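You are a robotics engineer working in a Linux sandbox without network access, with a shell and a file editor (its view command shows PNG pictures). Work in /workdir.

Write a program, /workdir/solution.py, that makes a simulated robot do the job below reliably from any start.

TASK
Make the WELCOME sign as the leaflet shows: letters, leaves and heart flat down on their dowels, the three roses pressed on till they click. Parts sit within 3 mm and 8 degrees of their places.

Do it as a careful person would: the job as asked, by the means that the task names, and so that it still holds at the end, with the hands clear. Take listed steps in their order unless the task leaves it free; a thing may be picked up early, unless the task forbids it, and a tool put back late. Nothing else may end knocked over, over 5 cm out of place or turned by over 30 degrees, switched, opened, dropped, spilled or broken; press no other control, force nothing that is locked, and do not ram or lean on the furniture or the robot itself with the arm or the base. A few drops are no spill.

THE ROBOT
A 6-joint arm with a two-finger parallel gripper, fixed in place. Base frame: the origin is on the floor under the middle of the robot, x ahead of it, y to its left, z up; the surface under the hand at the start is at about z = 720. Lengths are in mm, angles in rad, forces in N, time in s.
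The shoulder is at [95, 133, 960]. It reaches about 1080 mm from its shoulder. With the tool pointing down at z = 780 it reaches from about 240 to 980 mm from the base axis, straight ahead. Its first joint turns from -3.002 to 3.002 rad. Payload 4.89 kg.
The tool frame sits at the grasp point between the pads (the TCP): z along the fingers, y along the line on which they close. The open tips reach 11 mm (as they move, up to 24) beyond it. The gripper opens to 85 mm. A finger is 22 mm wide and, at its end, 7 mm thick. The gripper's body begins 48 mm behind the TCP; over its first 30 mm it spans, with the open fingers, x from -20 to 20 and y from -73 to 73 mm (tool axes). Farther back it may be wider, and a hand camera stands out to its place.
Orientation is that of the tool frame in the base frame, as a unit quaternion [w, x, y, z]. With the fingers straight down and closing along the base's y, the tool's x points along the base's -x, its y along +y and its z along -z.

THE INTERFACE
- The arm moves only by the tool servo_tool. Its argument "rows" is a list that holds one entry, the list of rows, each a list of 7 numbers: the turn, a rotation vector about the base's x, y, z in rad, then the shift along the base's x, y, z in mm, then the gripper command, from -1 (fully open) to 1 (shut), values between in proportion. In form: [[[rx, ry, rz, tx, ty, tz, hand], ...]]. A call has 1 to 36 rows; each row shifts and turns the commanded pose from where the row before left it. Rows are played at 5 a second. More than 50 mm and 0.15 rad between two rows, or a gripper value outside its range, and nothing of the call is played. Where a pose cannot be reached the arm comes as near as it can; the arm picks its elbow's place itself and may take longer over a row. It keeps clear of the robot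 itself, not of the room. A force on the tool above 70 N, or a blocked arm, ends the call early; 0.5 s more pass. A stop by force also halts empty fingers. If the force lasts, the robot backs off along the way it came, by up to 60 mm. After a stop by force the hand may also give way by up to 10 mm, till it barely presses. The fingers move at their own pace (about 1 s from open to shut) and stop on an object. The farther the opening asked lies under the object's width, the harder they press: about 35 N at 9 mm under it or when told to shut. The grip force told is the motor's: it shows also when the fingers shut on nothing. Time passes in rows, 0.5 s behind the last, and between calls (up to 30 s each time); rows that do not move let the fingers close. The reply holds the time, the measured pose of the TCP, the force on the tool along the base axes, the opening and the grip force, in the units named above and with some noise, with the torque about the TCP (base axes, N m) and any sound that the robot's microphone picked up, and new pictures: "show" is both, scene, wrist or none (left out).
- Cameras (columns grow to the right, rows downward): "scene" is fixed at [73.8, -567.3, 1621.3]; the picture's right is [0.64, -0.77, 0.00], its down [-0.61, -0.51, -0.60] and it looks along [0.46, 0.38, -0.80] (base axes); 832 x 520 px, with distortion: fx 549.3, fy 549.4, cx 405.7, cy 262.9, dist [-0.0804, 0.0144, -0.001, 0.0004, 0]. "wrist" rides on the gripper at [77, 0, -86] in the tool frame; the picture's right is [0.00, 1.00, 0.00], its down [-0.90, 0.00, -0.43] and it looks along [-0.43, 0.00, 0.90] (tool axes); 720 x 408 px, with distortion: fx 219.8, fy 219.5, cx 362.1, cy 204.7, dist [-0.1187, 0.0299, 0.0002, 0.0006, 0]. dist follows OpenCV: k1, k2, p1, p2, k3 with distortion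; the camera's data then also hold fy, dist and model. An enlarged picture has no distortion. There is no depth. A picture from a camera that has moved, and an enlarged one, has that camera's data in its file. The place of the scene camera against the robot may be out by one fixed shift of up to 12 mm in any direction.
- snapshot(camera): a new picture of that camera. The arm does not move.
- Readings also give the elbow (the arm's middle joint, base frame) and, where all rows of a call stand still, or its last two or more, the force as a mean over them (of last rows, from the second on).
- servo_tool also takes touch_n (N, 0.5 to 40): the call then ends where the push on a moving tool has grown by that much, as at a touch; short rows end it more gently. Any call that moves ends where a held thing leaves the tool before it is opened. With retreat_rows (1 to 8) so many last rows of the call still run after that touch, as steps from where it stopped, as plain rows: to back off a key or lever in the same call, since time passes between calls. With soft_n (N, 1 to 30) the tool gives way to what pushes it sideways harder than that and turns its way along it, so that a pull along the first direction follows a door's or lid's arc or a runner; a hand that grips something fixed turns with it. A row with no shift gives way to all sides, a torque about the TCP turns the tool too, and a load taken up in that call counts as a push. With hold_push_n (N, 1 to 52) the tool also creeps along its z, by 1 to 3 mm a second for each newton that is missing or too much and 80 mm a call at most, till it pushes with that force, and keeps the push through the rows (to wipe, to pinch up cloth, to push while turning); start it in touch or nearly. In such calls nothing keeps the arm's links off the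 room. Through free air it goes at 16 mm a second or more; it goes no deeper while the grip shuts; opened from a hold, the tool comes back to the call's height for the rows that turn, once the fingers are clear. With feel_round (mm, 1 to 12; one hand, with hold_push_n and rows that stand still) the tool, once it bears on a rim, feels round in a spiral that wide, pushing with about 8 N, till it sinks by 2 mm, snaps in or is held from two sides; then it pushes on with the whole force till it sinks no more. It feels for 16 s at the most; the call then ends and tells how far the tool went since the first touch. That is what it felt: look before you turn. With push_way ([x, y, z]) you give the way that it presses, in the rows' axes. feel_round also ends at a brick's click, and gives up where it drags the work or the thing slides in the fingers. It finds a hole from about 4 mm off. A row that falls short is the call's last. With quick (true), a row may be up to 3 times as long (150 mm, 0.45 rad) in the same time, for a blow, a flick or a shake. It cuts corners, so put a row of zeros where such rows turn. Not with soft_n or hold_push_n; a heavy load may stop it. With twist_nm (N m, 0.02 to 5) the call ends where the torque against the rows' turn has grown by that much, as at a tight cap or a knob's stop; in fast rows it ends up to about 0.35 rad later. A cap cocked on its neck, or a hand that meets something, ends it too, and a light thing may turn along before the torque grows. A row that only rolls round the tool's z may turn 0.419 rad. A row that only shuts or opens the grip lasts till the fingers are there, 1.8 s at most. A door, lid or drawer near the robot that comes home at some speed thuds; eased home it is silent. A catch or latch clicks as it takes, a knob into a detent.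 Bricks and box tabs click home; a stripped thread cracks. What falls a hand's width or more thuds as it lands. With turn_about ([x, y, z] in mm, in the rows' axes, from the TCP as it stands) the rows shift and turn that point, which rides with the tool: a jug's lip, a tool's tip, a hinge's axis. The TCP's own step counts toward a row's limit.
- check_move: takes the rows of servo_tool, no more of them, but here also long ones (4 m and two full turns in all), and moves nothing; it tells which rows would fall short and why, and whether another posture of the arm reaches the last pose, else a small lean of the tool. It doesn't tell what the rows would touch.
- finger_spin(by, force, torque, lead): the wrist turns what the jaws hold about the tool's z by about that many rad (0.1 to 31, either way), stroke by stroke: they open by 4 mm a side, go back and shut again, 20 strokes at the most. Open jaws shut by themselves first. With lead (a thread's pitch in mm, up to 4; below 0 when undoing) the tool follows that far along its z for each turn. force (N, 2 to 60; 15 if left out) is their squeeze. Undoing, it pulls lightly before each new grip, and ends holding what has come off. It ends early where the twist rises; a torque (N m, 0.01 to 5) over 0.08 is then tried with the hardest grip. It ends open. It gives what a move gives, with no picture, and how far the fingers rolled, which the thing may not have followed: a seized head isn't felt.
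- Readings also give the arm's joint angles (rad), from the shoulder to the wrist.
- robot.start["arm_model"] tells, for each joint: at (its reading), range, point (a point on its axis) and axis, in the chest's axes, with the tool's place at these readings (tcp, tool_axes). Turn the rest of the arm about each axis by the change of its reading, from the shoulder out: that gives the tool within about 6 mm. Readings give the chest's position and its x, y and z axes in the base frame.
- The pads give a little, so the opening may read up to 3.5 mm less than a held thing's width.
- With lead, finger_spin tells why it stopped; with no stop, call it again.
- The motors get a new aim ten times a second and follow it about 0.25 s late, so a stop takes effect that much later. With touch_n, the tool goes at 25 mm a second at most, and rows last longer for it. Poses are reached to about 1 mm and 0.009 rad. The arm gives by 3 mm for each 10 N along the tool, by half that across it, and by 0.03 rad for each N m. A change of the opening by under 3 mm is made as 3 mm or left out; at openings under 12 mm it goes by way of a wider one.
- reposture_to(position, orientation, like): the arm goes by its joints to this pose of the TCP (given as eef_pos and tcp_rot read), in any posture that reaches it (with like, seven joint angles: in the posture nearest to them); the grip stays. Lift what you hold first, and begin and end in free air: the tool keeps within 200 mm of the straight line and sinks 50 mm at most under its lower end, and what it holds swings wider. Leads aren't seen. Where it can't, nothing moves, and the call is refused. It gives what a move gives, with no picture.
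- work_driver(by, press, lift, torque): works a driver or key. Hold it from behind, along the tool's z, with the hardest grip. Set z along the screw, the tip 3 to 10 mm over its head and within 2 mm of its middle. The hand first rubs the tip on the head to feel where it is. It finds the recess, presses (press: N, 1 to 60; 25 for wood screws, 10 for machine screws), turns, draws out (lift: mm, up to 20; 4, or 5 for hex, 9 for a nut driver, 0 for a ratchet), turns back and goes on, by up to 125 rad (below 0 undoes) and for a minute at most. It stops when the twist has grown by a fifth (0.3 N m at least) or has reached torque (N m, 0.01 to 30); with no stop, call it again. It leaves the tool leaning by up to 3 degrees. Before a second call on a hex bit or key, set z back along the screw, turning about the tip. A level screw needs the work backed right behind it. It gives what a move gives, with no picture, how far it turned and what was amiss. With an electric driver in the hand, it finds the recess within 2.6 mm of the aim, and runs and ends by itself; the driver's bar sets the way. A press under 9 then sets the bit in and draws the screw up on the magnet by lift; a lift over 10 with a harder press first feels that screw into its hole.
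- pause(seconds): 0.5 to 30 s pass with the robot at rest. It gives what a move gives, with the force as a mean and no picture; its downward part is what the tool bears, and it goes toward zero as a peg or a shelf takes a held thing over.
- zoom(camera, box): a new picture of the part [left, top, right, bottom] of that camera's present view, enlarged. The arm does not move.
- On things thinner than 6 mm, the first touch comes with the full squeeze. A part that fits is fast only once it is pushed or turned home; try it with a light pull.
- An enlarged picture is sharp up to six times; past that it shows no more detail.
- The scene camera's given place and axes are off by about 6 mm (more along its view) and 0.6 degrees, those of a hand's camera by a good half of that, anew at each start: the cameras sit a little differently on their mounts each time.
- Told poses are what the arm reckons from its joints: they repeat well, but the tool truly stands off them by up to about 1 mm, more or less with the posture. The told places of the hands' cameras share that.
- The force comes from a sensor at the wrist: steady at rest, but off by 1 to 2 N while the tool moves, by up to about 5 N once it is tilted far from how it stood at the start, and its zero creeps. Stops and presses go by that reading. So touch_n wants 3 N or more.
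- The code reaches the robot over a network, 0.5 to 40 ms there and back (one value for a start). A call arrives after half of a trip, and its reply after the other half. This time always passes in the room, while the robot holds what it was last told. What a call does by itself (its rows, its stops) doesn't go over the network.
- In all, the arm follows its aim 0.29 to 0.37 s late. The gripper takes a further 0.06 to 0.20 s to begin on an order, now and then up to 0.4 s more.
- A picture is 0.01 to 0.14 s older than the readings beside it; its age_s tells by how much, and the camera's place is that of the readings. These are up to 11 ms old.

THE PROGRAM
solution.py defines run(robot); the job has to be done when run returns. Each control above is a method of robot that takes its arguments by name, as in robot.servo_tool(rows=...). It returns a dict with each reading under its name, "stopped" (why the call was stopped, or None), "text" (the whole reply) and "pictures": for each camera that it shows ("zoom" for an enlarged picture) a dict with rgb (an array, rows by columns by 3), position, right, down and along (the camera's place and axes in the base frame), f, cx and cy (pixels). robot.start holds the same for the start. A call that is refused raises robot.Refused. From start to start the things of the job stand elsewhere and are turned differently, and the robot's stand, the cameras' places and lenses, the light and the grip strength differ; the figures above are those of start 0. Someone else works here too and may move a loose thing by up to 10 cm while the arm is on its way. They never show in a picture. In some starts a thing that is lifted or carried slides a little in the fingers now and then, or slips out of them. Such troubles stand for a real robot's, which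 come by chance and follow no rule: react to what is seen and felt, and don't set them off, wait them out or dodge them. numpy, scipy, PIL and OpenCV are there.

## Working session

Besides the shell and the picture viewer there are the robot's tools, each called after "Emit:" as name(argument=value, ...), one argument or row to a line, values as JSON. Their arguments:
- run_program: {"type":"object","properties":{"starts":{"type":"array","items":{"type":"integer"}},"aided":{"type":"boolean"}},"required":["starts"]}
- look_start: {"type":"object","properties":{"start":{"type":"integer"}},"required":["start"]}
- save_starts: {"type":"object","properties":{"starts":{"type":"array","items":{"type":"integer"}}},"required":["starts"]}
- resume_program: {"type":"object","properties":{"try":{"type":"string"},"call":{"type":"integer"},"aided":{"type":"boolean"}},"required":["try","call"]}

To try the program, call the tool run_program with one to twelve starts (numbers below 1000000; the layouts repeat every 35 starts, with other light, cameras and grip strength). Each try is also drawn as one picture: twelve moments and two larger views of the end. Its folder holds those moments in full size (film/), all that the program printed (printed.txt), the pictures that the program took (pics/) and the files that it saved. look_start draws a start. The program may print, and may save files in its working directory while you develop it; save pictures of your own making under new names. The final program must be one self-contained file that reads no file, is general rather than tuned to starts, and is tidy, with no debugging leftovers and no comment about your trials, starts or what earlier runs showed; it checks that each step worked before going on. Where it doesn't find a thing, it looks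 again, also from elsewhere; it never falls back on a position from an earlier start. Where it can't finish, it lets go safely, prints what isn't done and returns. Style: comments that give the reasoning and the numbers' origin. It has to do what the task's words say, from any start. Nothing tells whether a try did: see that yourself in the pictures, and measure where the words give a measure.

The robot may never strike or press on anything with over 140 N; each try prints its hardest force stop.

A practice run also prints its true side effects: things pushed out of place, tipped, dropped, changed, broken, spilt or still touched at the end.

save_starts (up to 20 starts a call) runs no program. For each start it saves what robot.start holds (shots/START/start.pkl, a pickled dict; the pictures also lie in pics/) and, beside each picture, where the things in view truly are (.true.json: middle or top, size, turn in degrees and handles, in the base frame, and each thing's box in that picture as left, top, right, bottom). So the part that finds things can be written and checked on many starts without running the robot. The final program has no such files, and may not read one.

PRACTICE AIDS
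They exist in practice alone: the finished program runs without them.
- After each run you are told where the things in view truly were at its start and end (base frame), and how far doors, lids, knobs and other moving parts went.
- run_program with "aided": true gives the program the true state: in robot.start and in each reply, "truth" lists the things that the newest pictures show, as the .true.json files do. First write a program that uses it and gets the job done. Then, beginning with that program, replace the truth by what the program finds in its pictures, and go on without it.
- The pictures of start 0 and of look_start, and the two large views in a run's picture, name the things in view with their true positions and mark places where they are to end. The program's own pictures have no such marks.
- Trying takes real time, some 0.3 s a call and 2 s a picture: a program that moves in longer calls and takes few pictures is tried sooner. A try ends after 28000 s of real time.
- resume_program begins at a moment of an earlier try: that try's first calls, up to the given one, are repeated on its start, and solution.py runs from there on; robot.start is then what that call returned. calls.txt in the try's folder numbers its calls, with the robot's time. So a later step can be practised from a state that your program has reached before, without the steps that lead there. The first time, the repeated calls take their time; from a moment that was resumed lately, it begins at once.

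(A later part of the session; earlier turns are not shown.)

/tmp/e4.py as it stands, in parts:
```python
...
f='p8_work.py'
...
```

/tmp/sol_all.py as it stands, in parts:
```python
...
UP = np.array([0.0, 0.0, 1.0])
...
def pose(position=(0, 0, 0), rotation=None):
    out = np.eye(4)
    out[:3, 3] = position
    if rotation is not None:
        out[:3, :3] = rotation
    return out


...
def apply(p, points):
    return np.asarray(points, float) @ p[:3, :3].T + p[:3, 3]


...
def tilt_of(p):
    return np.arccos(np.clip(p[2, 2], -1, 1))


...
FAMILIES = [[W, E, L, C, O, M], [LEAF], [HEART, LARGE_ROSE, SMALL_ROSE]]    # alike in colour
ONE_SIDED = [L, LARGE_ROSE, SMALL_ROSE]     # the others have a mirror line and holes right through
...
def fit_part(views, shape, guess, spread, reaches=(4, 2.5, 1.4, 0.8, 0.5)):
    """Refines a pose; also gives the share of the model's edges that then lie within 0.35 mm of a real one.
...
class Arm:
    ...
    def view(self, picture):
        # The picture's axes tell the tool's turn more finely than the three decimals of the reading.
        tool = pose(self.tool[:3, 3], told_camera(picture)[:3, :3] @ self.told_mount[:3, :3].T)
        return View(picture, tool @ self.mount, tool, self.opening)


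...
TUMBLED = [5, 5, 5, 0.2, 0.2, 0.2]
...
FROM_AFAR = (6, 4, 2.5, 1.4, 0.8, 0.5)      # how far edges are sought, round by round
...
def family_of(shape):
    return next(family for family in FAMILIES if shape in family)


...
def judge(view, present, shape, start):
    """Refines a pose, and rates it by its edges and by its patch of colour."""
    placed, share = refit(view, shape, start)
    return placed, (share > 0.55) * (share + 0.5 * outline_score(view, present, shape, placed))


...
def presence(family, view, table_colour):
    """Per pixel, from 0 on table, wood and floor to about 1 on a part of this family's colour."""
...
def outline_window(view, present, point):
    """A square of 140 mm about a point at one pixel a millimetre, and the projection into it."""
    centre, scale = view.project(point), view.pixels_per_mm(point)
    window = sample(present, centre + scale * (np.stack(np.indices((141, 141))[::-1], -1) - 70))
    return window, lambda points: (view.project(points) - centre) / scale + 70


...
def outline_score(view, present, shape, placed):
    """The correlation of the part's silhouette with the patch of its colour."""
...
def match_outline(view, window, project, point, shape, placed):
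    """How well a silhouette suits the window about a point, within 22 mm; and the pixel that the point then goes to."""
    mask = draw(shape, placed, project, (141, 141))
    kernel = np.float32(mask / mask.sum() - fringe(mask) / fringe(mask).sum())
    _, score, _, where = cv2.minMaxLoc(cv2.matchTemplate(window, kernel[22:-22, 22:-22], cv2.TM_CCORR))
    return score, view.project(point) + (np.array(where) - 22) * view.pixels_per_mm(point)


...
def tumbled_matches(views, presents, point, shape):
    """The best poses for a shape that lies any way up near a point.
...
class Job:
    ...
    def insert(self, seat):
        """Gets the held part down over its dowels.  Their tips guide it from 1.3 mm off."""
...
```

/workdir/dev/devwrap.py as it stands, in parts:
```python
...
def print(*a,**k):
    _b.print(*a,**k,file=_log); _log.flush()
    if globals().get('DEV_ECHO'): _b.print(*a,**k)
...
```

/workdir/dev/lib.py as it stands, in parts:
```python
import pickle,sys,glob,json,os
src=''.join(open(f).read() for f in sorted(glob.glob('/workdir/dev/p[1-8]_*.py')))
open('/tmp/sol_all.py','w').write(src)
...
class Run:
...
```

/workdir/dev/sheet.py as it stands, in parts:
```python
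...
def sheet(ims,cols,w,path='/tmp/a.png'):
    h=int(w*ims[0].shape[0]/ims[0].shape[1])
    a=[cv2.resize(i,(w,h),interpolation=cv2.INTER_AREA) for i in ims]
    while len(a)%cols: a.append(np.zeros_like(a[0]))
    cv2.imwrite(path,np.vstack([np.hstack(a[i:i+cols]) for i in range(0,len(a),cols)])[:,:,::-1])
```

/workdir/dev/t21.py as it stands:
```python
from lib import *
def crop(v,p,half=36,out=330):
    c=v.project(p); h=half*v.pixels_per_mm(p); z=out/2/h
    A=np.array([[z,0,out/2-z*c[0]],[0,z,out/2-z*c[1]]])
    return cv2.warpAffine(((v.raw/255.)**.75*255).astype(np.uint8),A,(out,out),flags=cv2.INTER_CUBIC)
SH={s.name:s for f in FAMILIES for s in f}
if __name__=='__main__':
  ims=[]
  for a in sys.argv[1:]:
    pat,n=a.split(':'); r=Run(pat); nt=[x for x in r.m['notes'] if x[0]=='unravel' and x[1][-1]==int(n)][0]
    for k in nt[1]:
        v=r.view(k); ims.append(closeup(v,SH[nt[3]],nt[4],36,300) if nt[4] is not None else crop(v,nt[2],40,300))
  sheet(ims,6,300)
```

```bash
cd /workdir/dev; cat > t25.py <<'E'
from t21 import *
import time
for pat,n in (('014_start47',65),('014_start47',323),('014_start50',71),('014_start50',113),('014_start50',341)):
    r=Run(pat); nt=[x for x in r.m['notes'] if x[0]=='unravel' and x[1][-1]==n][0]
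    vs=[r.view(k) for k in nt[1]]; ps=[np.where(v.hidden,.5,presence(FAMILIES[0],v,r.m['colour'])) for v in vs]
    t=time.time(); G=tumbled_matches(vs,ps,nt[2],L); print(pat,n,nt[2],'t',time.time()-t)
    for g in G:
        P,s=fit_part(vs,L,g,TUMBLED,FROM_AFAR)
        print('   ',apply(g,UP*7).round(),round(np.degrees(tilt_of(g))),g[2,:3].round(1),'->',apply(P,UP*7).round(),P[2,:3].round(1),round(s,2),np.array([judge(v,p,L,P)[1] for v,p in zip(vs,ps)]))
E
python3 t25.py; python3 - <<'E'
import sys; sys.path.insert(0,'/workdir/dev')
from t21 import *
ims=[]
for pat,n in (('014_start47',65),('014_start50',71)):
    r=Run(pat); nt=[x for x in r.m['notes'] if x[0]=='unravel' and x[1][-1]==n][0]
    vs=[r.view(k) for k in nt[1]]
    for v in vs: ims.append(crop(v,nt[2],60,300))
    for v in vs:
        p=presence(FAMILIES[0],v,r.m['colour']); v.raw=np.repeat((p*255).astype(np.uint8)[...,None],3,2); ims.append(crop(v,nt[2],60,300))
sheet(ims,6,300)
E
```

```text
014_start47 65 [738.11 -25.3  727.59] t 17.2510769367218
    [731. -24. 729.] 98 [-1.   0.1 -0.1] -> [729. -23. 727.] [-1.   0.  -0.2] 0.36 [1.08 0.   0.  ]
    [732. -24. 728.] 86 [-0.9 -0.4  0.1] -> [732. -24. 725.] [-0.9 -0.3  0.1] 0.39 [1.03 0.   0.  ]
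    [733. -21. 729.] 116 [-0.9  0.1 -0.4] -> [732. -20. 730.] [-0.9  0.2 -0.5] 0.34 [1.03 0.   0.  ]
    [732. -21. 724.] 64 [-0.9 -0.3  0.4] -> [730. -20. 725.] [-0.9 -0.3  0.4] 0.35 [1.09 0.   0.  ]
    [729. -21. 729.] 72 [-0.9  0.2  0.3] -> [729. -21. 728.] [-0.9 -0.1  0.4] 0.38 [1.11 0.   0.  ]
    [730. -21. 728.] 102 [-1.  -0.2 -0.2] -> [728. -22. 724.] [-1.  -0.2 -0.2] 0.31 [1. 0. 0.]
    [736. -20. 727.] 74 [ 0.2 -0.9  0.3] -> [738. -21. 720.] [ 0.1 -0.9  0.3] 0.28 [0. 0. 0.]
    [726. -20. 733.] 36 [ 0.6 -0.1  0.8] -> [729. -15. 741.] [ 0.4 -0.1  0.9] 0.32 [0. 0. 0.]
    [732. -20. 723.] 100 [-0.4 -0.9 -0.2] -> [732. -21. 718.] [-0.5 -0.9 -0.2] 0.3 [0. 0. 0.]
    [731. -24. 733.] 81 [1.  0.  0.2] -> [728. -22. 737.] [ 1.  0. -0.] 0.74 [1.02 0.97 1.21]
014_start47 323 [737.44 -22.18 727.59] t 17.340562343597412
    [730. -20. 724.] 63 [-0.9 -0.1  0.5] -> [728. -21. 727.] [-0.9  0.   0.5] 0.33 [0. 0. 0.]
    [729. -17. 737.] 36 [ 0.6 -0.1  0.8] -> [728. -16. 742.] [ 0.5 -0.   0.9] 0.32 [0. 0. 0.]
    [732. -21. 722.] 116 [-0.9  0.1 -0.4] -> [731. -19. 731.] [-0.8  0.1 -0.6] 0.29 [0. 0. 0.]
    [728. -19. 739.] 52 [ 0.8 -0.2  0.6] -> [728. -16. 742.] [ 0.5 -0.1  0.9] 0.31 [0. 0. 0.]
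    [728. -22. 727.] 72 [-0.9  0.2  0.3] -> [727. -21. 727.] [-0.9  0.   0.5] 0.32 [0. 0. 0.]
    [731. -20. 728.] 97 [-0.9 -0.5 -0.1] -> [732. -23. 729.] [-0.8 -0.6 -0.1] 0.35 [0. 0. 0.]
    [729. -17. 735.] 19 [0.3 0.  0.9] -> [728. -16. 742.] [ 0.5 -0.1  0.9] 0.31 [0. 0. 0.]
    [731. -21. 733.] 73 [-0.9 -0.4  0.3] -> [731. -23. 736.] [-0.9 -0.4  0.2] 0.35 [0. 0. 0.]
    [731. -18. 729.] 132 [-0.7 -0.  -0.7] -> [729. -18. 731.] [-0.8 -0.2 -0.6] 0.32 [0. 0. 0.]
    [729. -19. 728.] 53 [-0.8  0.2  0.6] -> [727. -21. 728.] [-0.9  0.   0.5] 0.3 [0. 0. 0.]
014_start50 71 [691.92 138.7  727.95] t 16.673619508743286
    [678. 144. 732.] 78 [0.9 0.4 0.2] -> [676. 144. 738.] [ 1.  -0.   0.1] 0.56 [1.08 1.13 1.01]
    [680. 141. 717.] 102 [-1.  -0.2 -0.2] -> [676. 141. 717.] [-1.  -0.  -0.2] 0.49 [1.04 0.95 0.97]
    [680. 138. 718.] 66 [-0.9  0.1  0.4] -> [677. 139. 718.] [-0.9  0.1  0.4] 0.37 [0.   0.91 0.92]
    [678. 134. 736.] 156 [ 0.4 -0.2 -0.9] -> [676. 134. 735.] [ 0.5 -0.1 -0.8] 0.35 [0. 0. 0.]
    [679. 154. 724.] 85 [-0.8  0.6  0.1] -> [682. 156. 725.] [-0.9  0.4  0.1] 0.15 [0. 0. 0.]
    [680. 143. 732.] 100 [ 0.8  0.6 -0.2] -> [680. 144. 733.] [ 0.8  0.6 -0.2] 0.35 [0.   0.   0.97]
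    [685. 141. 741.] 82 [-0.   1.   0.1] -> [685. 144. 749.] [-0.  1. -0.] 0.38 [0. 0. 0.]
    [681. 144. 733.] 102 [ 0.9  0.3 -0.2] -> [680. 145. 733.] [ 0.8  0.6 -0.2] 0.35 [0.   0.   0.93]
    [677. 137. 738.] 137 [ 0.7 -0.1 -0.7] -> [676. 134. 734.] [ 0.5 -0.1 -0.8] 0.34 [0. 0. 0.]
    [680. 142. 716.] 84 [-1.   0.1  0.1] -> [677. 141. 717.] [-1.   0.1  0.2] 0.5 [0.   0.94 1.02]
014_start50 113 [659.06 139.87 727.95] t 16.625142335891724
    [676. 143. 736.] 89 [0.6 0.8 0. ] -> [676. 143. 737.] [0.5 0.8 0. ] 0.34 [0.   1.02 0.99]
    [678. 144. 731.] 85 [-1.  -0.3  0.1] -> [678. 143. 731.] [-1.  -0.1  0.1] 0.41 [0.   1.12 0.  ]
    [679. 141. 718.] 102 [-1.  -0.2 -0.2] -> [677. 140. 718.] [-0.9 -0.1 -0.3] 0.5 [0.   1.28 1.05]
    [680. 143. 723.] 84 [-1.   0.1  0.1] -> [676. 144. 716.] [-1.  0. -0.] 0.6 [0.   1.03 1.  ]
    [677. 142. 733.] 98 [ 1.   0.3 -0.1] -> [675. 143. 737.] [ 1. -0. -0.] 0.79 [1.26 1.13 1.15]
    [677. 145. 735.] 78 [0.9 0.4 0.2] -> [676. 144. 737.] [ 1.  -0.   0.2] 0.43 [1.26 1.18 1.15]
    [675. 142. 713.] 95 [-1.   0.2 -0.1] -> [676. 144. 716.] [-1.  -0.   0.1] 0.66 [1.07 1.1  1.1 ]
    [679. 144. 731.] 91 [-0.7 -0.7 -0. ] -> [679. 144. 729.] [-0.8 -0.6 -0. ] 0.38 [0.   1.04 1.04]
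    [676. 145. 742.] 93 [ 0.1 -1.  -0.1] -> [673. 145. 737.] [-0.  -1.  -0.1] 0.45 [0.   1.18 1.08]
    [677. 144. 736.] 100 [ 0.8  0.6 -0.2] -> [678. 144. 735.] [ 0.6  0.7 -0.2] 0.38 [0.   0.   1.03]
014_start50 341 [689.37 142.48 727.95] t 17.052933931350708
    [680. 142. 723.] 102 [-1.  -0.2 -0.2] -> [676. 140. 717.] [-1.  -0.  -0.3] 0.47 [0.   1.01 1.11]
    [678. 143. 722.] 85 [-1.  -0.3  0.1] -> [676. 144. 716.] [-1. -0. -0.] 0.58 [0.   0.97 1.08]
    [680. 143. 718.] 84 [-1.   0.1  0.1] -> [676. 142. 716.] [-1.   0.   0.2] 0.61 [0.   1.12 1.17]
    [676. 142. 716.] 95 [-1.   0.2 -0.1] -> [676. 140. 717.] [-1.   0.  -0.3] 0.53 [0.   1.11 1.12]
    [678. 142. 733.] 98 [ 1.   0.3 -0.1] -> [676. 144. 737.] [ 1.  0. -0.] 0.73 [1.11 1.13 1.19]
    [677. 145. 733.] 78 [0.9 0.4 0.2] -> [676. 144. 731.] [1.  0.1 0.2] 0.34 [0. 0. 0.]
    [678. 146. 723.] 79 [-1.  -0.   0.2] -> [675. 144. 715.] [-1.   0.1  0.1] 0.56 [1.02 1.11 1.07]
    [676. 144. 735.] 89 [0.6 0.8 0. ] -> [677. 143. 738.] [0.6 0.8 0. ] 0.34 [0. 0. 0.]
    [678. 143. 724.] 84 [-0.8 -0.6  0.1] -> [680. 143. 728.] [-0.8 -0.5  0.1] 0.44 [0.   0.   1.12]
    [678. 145. 729.] 97 [-0.9 -0.5 -0.1] -> [680. 145. 727.] [-0.8 -0.5  0.1] 0.49 [0.   1.03 1.1 ]
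```

View /tmp/a.png

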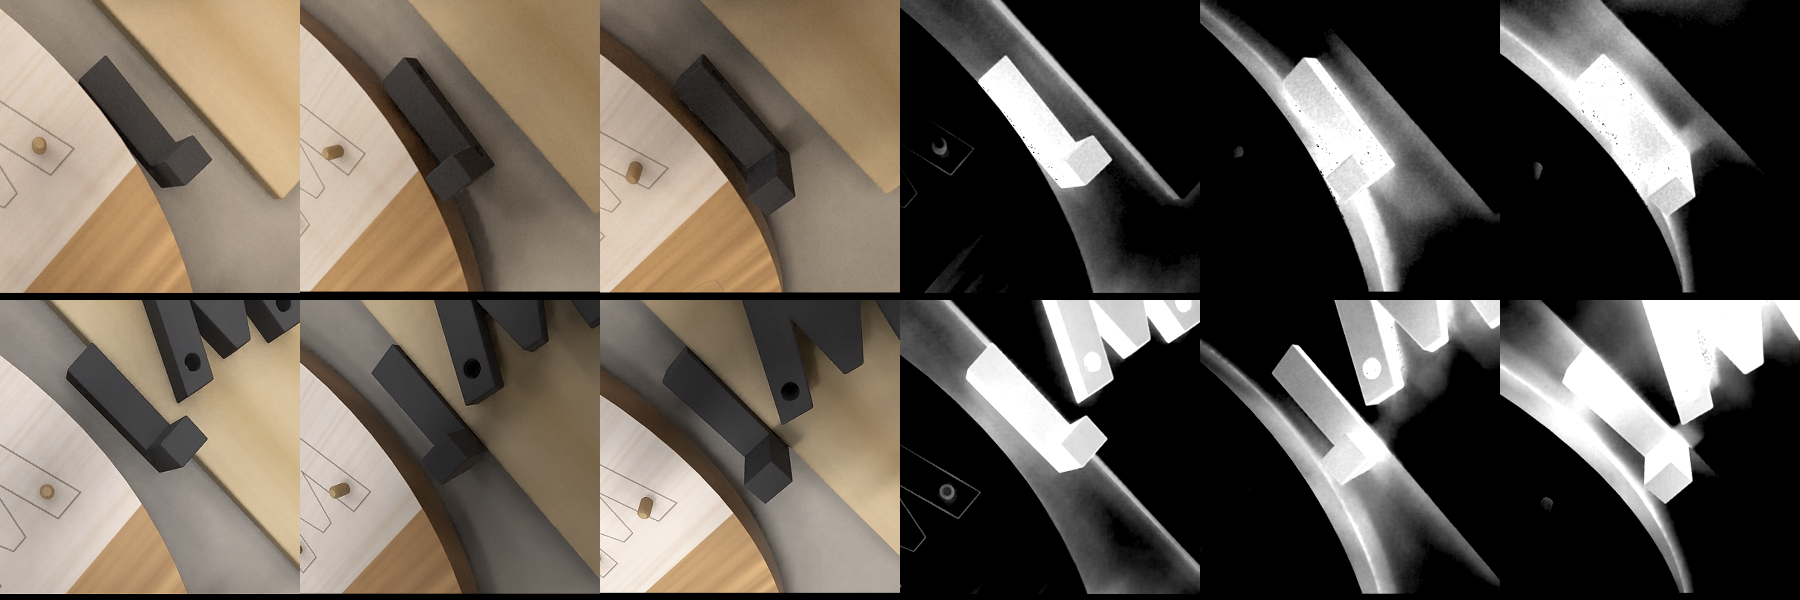

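```bash
cd /workdir/dev; cat > t26.py <<'E'
# dataset of unravel cases: guesses of the sought shape, coarse score, ratings
from t21 import *
from multiprocessing import Pool
import time
def coarse(views, presents, point, shape):
    windows=[outline_window(v,p,point) for v,p in zip(views,presents)]; best=-1
    for rotation in Rotation.random(300, random_state=0).as_matrix():
        if shape in ONE_SIDED or rotation[2,2]>0:
            placed = pose(point, rotation) @ pose(-UP * shape.height / 2)
            best=max(best,np.mean([match_outline(v,*w,point,shape,placed)[0] for v,w in zip(views,windows)]))
    return best
def rate(vs,ps,S,g):
    P,s=fit_part(vs,S,g,TUMBLED,FROM_AFAR)
    old=np.median([judge(v,p,S,P)[1] for v,p in zip(vs,ps)])
    fits=[fit_part([v],S,P,[1,1,.1,1e-3,1e-3,1e-3],(1.4,.8,.5)) for v in vs]
    sh=[f[1] for f in fits]; o=[outline_score(v,p,S,f[0]) for v,p,f in zip(vs,ps,fits)]
    return dict(P=P,joint=s,old=old,sh=sh,o=o,low=apply(P,S.corners)[:,2].min())
def case(c):
    pat,n,name=c
    r=Run(pat); nt=[x for x in r.m['notes'] if x[0]=='unravel' and x[1][-1]==n][0]; S=SH[name]
    vs=[r.view(k) for k in nt[1]]; ps=[np.where(v.hidden,.5,presence(family_of(S),v,r.m['colour'])) for v in vs]
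    G=tumbled_matches(vs,ps,nt[2],S)
    return dict(c=c,coarse=coarse(vs,ps,nt[2],S),table=r.m['board'][2,3]-21,logged=nt[3:],res=[rate(vs,ps,S,g) for g in G])
if __name__=='__main__':
    cases=[]
    for s in (44,46,47,48,49,50):
        r=Run('014_start%d'%s); nts=[x for x in r.m['notes'] if x[0]=='unravel']
        if s in (47,50): cases+=[('014_start%d'%s,x[1][-1],'letter L') for k,x in enumerate(nts) if k%2==0 or x[1][-1] in (323,71,113,341,187,193)]
        else: cases+=[('014_start%d'%s,x[1][-1],x[3]) for x in nts if x[4] is not None and tilt_of(x[4])>.7]
    print(len(cases))
    with Pool(2) as p: out=p.map(case,cases)
    pickle.dump(out,open('/tmp/unr.pkl','wb'))
E
time timeout 570 python3 t26.py
```

```text
93
real	9m30.022s
user	0m0.733s
sys	0m0.137s
```

```bash
cd /workdir/dev; pkill -f t26.py; OMP_NUM_THREADS=1 OPENBLAS_NUM_THREADS=1 python3 t26.py; python3 - <<'E'
import pickle,numpy as np
for o in pickle.load(open('/tmp/unr.pkl','rb')):
    R=o['res']
    for r in R: r['new']=np.mean(r['sh'])+.5*np.mean(r['o'])
    b=max(R,key=lambda r:r['new']); ok=[r for r in R if r['low']>o['table']-4]; b2=max(ok,key=lambda r:r['new']) if ok else None
    f=lambda b:'new %.2f joint %.2f old %.2f sh %s low %.0f tilt %.0f'%(b['new'],b['joint'],b['old'],np.round(b['sh'],2),b['low']-o['table'],np.degrees(np.arccos(b['P'][2,2])))
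    print(o['c'][0][-2:],o['c'][1],o['c'][2][-6:],'coarse %.2f'%o['coarse'],f(b),'' if b2 is b else '| '+(f(b2) if b2 else 'none'))
E
```

```text
93
Still running in the background as job /tmp/bash_jobs.1000/6a75ef4fee1f (pid 6330).
```

```bash
cat /tmp/bash_jobs.1000/6a75ef4fee1f/stdout /tmp/bash_jobs.1000/6a75ef4fee1f/stderr
```

```text
93
44 70 tter L coarse 0.69 new 1.27 joint 0.80 old 1.31 sh [0.86 0.88 0.73] low 22 tilt 179 
44 90 tter L coarse 0.56 new 1.26 joint 0.76 old 1.31 sh [0.76 0.82 0.89] low 9 tilt 90 
44 172 leaf coarse 0.71 new 1.30 joint 0.78 old 1.33 sh [0.89 0.84 0.88] low 21 tilt 91 
44 180 leaf coarse 0.74 new 1.18 joint 0.78 old 1.37 sh [0.84 0.47 0.91] low 21 tilt 91 
44 198 leaf coarse 0.70 new 1.33 joint 0.80 old 1.42 sh [1.   0.78 0.89] low 21 tilt 90 
44 216 leaf coarse 0.70 new 1.20 joint 0.75 old 1.34 sh [0.84 0.68 0.81] low 21 tilt 88 
44 280 heart coarse 0.72 new 1.15 joint 0.68 old 1.14 sh [0.37 0.72 0.95] low 22 tilt 91 
44 288 heart coarse 0.72 new 1.32 joint 0.68 old 1.40 sh [0.72 0.92 0.92] low 21 tilt 89 
44 400 l rose coarse 0.82 new 1.14 joint 0.62 old 1.24 sh [0.69 0.67 0.71] low -1 tilt 78 
44 408 l rose coarse 0.82 new 1.22 joint 0.68 old 1.21 sh [0.67 0.77 0.85] low 0 tilt 75 
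44 459 l rose coarse 0.87 new 1.24 joint 0.70 old 1.30 sh [0.72 0.81 0.81] low -1 tilt 64 
44 477 l rose coarse 0.84 new 1.23 joint 0.73 old 1.35 sh [0.72 0.77 0.82] low 0 tilt 85 
46 65 tter L coarse 0.59 new 1.25 joint 0.64 old 1.26 sh [0.81 0.68 0.94] low 9 tilt 99 
46 73 tter L coarse 0.61 new 1.23 joint 0.68 old 1.29 sh [0.76 0.7  0.91] low 9 tilt 101 
46 288 e rose coarse 0.94 new 1.26 joint 0.76 old 1.27 sh [0.81 0.75 0.77] low 2 tilt 172 
46 310 e rose coarse 0.78 new 1.22 joint 0.64 old 1.27 sh [0.57 0.88 0.79] low 0 tilt 91 
46 318 e rose coarse 0.91 new 1.21 joint 0.71 old 1.32 sh [0.64 0.76 0.83] low 1 tilt 92 
46 388 l rose coarse 0.83 new 1.22 joint 0.76 old 1.32 sh [0.85 0.75 0.72] low 10 tilt 92 
46 396 l rose coarse 0.87 new 1.19 joint 0.67 old 1.33 sh [0.8  0.7  0.73] low 9 tilt 91 
47 65 tter L coarse 0.49 new 1.09 joint 0.74 old 1.02 sh [0.72 0.65 0.84] low 0 tilt 90 
47 83 tter L coarse 0.44 new 0.55 joint 0.25 old 0.00 sh [0.29 0.2  0.28] low -31 tilt 84 | new 0.52 joint 0.24 old 0.00 sh [0.29 0.22 0.23] low -1 tilt 19
47 99 tter L coarse 0.22 new 0.61 joint 0.33 old 0.00 sh [0.38 0.28 0.38] low -0 tilt 86 
47 115 tter L coarse 0.12 new 0.29 joint 0.18 old 0.00 sh [0.   0.22 0.37] low -23 tilt 119 | none
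47 127 tter L coarse 0.10 new 0.14 joint 0.12 old 0.00 sh [0.   0.31 0.  ] low -8 tilt 26 | new 0.05 joint 0.05 old 0.00 sh [0.   0.07 0.  ] low -2 tilt 19
47 139 tter L coarse 0.10 new 0.22 joint 0.17 old 0.00 sh [0.   0.57 0.  ] low -10 tilt 80 | none
47 155 tter L coarse 0.10 new 0.27 joint 0.15 old 0.00 sh [0.12 0.12 0.28] low -3 tilt 64 
47 167 tter L coarse 0.07 new 0.51 joint 0.38 old 0.62 sh [0.41 0.2  0.6 ] low -31 tilt 107 | new 0.36 joint 0.25 old 0.00 sh [0.37 0.12 0.41] low 8 tilt 81
47 179 tter L coarse 0.05 new 0.02 joint 0.00 old 0.00 sh [0.08 0.   0.  ] low -8 tilt 31 | new 0.00 joint 0.00 old 0.00 sh [0. 0. 0.] low 4 tilt 16
47 187 tter L coarse 0.21 new 0.48 joint 0.11 old 0.00 sh [0.41 0.2  0.2 ] low -0 tilt 74 
47 193 tter L coarse 0.20 new 0.45 joint 0.25 old 0.00 sh [0.38 0.19 0.19] low -0 tilt 74 
47 207 tter L coarse 0.13 new 0.42 joint 0.22 old 0.00 sh [0.5  0.17 0.17] low -8 tilt 62 | none
47 219 tter L coarse 0.16 new 0.54 joint 0.39 old 0.71 sh [0.11 0.6  0.61] low 4 tilt 106 
47 235 tter L coarse 0.10 new 0.52 joint 0.29 old 0.00 sh [0.36 0.54 0.18] low -45 tilt 103 | none
47 247 tter L coarse 0.10 new 0.31 joint 0.28 old 0.00 sh [0.   0.09 0.65] low -13 tilt 110 | new 0.31 joint 0.27 old 0.00 sh [0.   0.   0.66] low -1 tilt 70
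47 259 tter L coarse 0.08 new 0.39 joint 0.38 old 0.00 sh [0.35 0.26 0.59] low -6 tilt 110 | none
47 271 tter L coarse 0.08 new 0.20 joint 0.15 old 0.00 sh [0.   0.24 0.18] low -6 tilt 95 | new 0.16 joint 0.09 old 0.00 sh [0.   0.16 0.14] low 8 tilt 80
47 289 tter L coarse 0.18 new 0.59 joint 0.28 old 0.00 sh [0.27 0.25 0.62] low -28 tilt 73 | none
47 303 tter L coarse 0.09 new 0.30 joint 0.20 old 0.00 sh [0.   0.16 0.55] low -11 tilt 66 | none
47 315 tter L coarse 0.19 new 0.18 joint 0.08 old 0.00 sh [0.15 0.   0.17] low -24 tilt 83 | none
47 323 tter L coarse 0.44 new 0.71 joint 0.33 old 0.00 sh [0.46 0.29 0.38] low -10 tilt 63 | new 0.65 joint 0.32 old 0.00 sh [0.36 0.33 0.33] low 8 tilt 30
47 335 tter L coarse 0.44 new 0.57 joint 0.28 old 0.00 sh [0.33 0.27 0.28] low -13 tilt 77 | none
47 341 tter L coarse 0.17 new 0.41 joint 0.19 old 0.00 sh [0.11 0.31 0.26] low -4 tilt 62 | none
47 349 tter L coarse 0.23 new 0.62 joint 0.35 old 0.00 sh [0.48 0.36 0.27] low -4 tilt 99 | new 0.59 joint 0.28 old 0.00 sh [0.33 0.32 0.25] low 13 tilt 78
47 363 tter L coarse 0.18 new 0.47 joint 0.25 old 0.00 sh [0.24 0.2  0.38] low -6 tilt 86 | new 0.46 joint 0.27 old 0.00 sh [0.27 0.39 0.19] low 7 tilt 73
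47 379 tter L coarse 0.08 new 0.02 joint 0.09 old 0.00 sh [0.   0.18 0.  ] low -13 tilt 19 | new -0.07 joint 0.00 old 0.00 sh [0. 0. 0.] low -3 tilt 84
48 65 tter L coarse 0.50 new 1.19 joint 0.77 old 1.26 sh [0.78 0.85 0.72] low -1 tilt 92 
48 73 tter L coarse 0.51 new 1.09 joint 0.69 old 1.17 sh [0.75 0.65 0.69] low -1 tilt 85 
48 274 e rose coarse 0.80 new 1.17 joint 0.62 old 1.32 sh [0.82 0.59 0.69] low 21 tilt 92 
48 282 e rose coarse 0.90 new 1.11 joint 0.60 old 1.21 sh [0.72 0.67 0.57] low 20 tilt 90 
48 356 l rose coarse 0.79 new 1.17 joint 0.69 old 1.26 sh [0.63 0.84 0.75] low 2 tilt 84 
48 364 l rose coarse 0.83 new 1.23 joint 0.68 old 1.35 sh [0.7  0.88 0.76] low 1 tilt 84 
48 428 l rose coarse 0.89 new 1.22 joint 0.70 old 1.34 sh [0.76 0.8  0.71] low -1 tilt 63 
48 436 l rose coarse 0.88 new 1.27 joint 0.74 old 1.32 sh [0.82 0.84 0.77] low -1 tilt 64 
49 149 leaf coarse 0.69 new 1.20 joint 0.74 old 1.13 sh [0.97 0.86 0.48] low 9 tilt 89 
49 157 leaf coarse 0.70 new 1.18 joint 0.74 old 1.34 sh [0.62 0.79 0.89] low 9 tilt 91 
49 175 leaf coarse 0.66 new 1.16 joint 0.75 old 1.32 sh [0.71 0.87 0.67] low 9 tilt 90 
49 193 leaf coarse 0.75 new 1.22 joint 0.82 old 1.40 sh [0.9  0.53 0.98] low 10 tilt 91 
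49 211 leaf coarse 0.70 new 1.20 joint 0.75 old 1.36 sh [0.64 0.79 0.94] low 9 tilt 91 
49 229 leaf coarse 0.66 new 1.23 joint 0.69 old 1.36 sh [0.8  0.77 0.87] low 9 tilt 91 
49 247 leaf coarse 0.65 new 1.15 joint 0.66 old 1.16 sh [0.52 0.76 0.95] low 9 tilt 92 
49 265 leaf coarse 0.71 new 1.06 joint 0.59 old 1.27 sh [0.62 0.62 0.66] low 9 tilt 87 
49 283 leaf coarse 0.70 new 1.08 joint 0.65 old 1.36 sh [0.76 0.53 0.68] low 9 tilt 90 
49 301 leaf coarse 0.75 new 1.11 joint 0.55 old 1.28 sh [0.71 0.79 0.61] low 9 tilt 91 
49 319 leaf coarse 0.63 new 1.17 joint 0.73 old 1.17 sh [0.88 0.6  0.76] low 10 tilt 89 
49 391 e rose coarse 0.91 new 1.23 joint 0.76 old 1.24 sh [0.66 0.8  0.81] low 2 tilt 174 
49 411 e rose coarse 0.89 new 1.21 joint 0.66 old 1.30 sh [0.77 0.79 0.66] low 10 tilt 91 
49 504 l rose coarse 0.80 new 1.19 joint 0.68 old 1.17 sh [0.74 0.72 0.71] low 0 tilt 145 
49 524 l rose coarse 0.86 new 1.29 joint 0.78 old 1.32 sh [0.81 0.88 0.83] low 8 tilt 66 
50 65 tter L coarse 0.19 new 0.35 joint 0.18 old 0.00 sh [0.19 0.27 0.24] low -1 tilt 114 
50 71 tter L coarse 0.49 new 0.93 joint 0.56 old 1.08 sh [0.63 0.55 0.54] low 0 tilt 87 
50 77 tter L coarse 0.11 new 0.35 joint 0.15 old 0.00 sh [0.16 0.19 0.18] low -3 tilt 115 
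50 89 tter L coarse 0.04 new 0.44 joint 0.33 old 0.00 sh [0.36 0.26 0.59] low -25 tilt 109 | none
50 107 tter L coarse 0.13 new 0.23 joint 0.12 old 0.00 sh [0.   0.31 0.14] low -21 tilt 88 | new 0.15 joint 0.10 old 0.00 sh [0.   0.26 0.06] low 3 tilt 76
50 113 tter L coarse 0.56 new 1.19 joint 0.79 old 1.15 sh [0.95 0.69 0.65] low 0 tilt 91 
50 121 tter L coarse 0.10 new 0.54 joint 0.38 old 0.00 sh [0.35 0.22 0.62] low -23 tilt 76 | new 0.48 joint 0.34 old 0.00 sh [0.29 0.59 0.22] low 6 tilt 76
50 137 tter L coarse 0.12 new 0.35 joint 0.35 old 0.00 sh [0.64 0.2  0.  ] low -9 tilt 83 | new 0.25 joint 0.28 old 0.00 sh [0.56 0.   0.  ] low -1 tilt 97
50 149 tter L coarse 0.06 new 0.26 joint 0.20 old 0.00 sh [0.22 0.   0.38] low 4 tilt 85 
50 165 tter L coarse 0.40 new 1.09 joint 0.76 old 1.06 sh [0.79 0.75 0.72] low 10 tilt 0 
50 179 tter L coarse 0.02 new 0.06 joint 0.06 old 0.00 sh [0. 0. 0.] low 11 tilt 88 
50 187 tter L coarse 0.20 new 0.57 joint 0.31 old 0.82 sh [0.09 0.4  0.61] low 14 tilt 60 
50 193 tter L coarse 0.18 new 0.39 joint 0.14 old 0.00 sh [0.12 0.33 0.26] low 15 tilt 66 
50 207 tter L coarse 0.16 new 0.29 joint 0.24 old 0.00 sh [0.18 0.26 0.27] low -30 tilt 92 | none
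50 219 tter L coarse 0.19 new 0.42 joint 0.26 old 0.00 sh [0.14 0.12 0.59] low -6 tilt 107 | none
50 231 tter L coarse 0.12 new 0.31 joint 0.14 old 0.00 sh [0.3  0.16 0.  ] low -30 tilt 63 | none
50 243 tter L coarse 0.05 new 0.32 joint 0.29 old 0.00 sh [0.   0.12 0.66] low -8 tilt 115 | new 0.01 joint 0.05 old 0.00 sh [0. 0. 0.] low 0 tilt 108
50 257 tter L coarse 0.13 new 0.27 joint 0.11 old 0.00 sh [0.22 0.19 0.  ] low -2 tilt 89 
50 269 tter L coarse 0.14 new 0.30 joint 0.10 old 0.00 sh [0.17 0.2  0.13] low -5 tilt 96 | new 0.25 joint 0.14 old 0.00 sh [0.3  0.12 0.11] low -3 tilt 73
50 283 tter L coarse 0.07 new 0.43 joint 0.32 old 0.00 sh [0.16 0.12 0.63] low -18 tilt 98 | none
50 299 tter L coarse 0.15 new 0.27 joint 0.15 old 0.00 sh [0.   0.27 0.15] low -32 tilt 85 | none
50 311 tter L coarse 0.11 new 0.19 joint 0.18 old 0.00 sh [0.   0.19 0.34] low -3 tilt 121 
50 323 tter L coarse 0.20 new 0.52 joint 0.23 old 0.73 sh [0.   0.64 0.68] low -32 tilt 77 | none
50 341 tter L coarse 0.53 new 1.14 joint 0.73 old 1.13 sh [0.9  0.59 0.68] low -0 tilt 92 
50 355 tter L coarse 0.19 new 0.41 joint 0.14 old 0.00 sh [0.09 0.34 0.25] low -28 tilt 70 | new 0.36 joint 0.22 old 0.00 sh [0.17 0.26 0.33] low -1 tilt 116
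```

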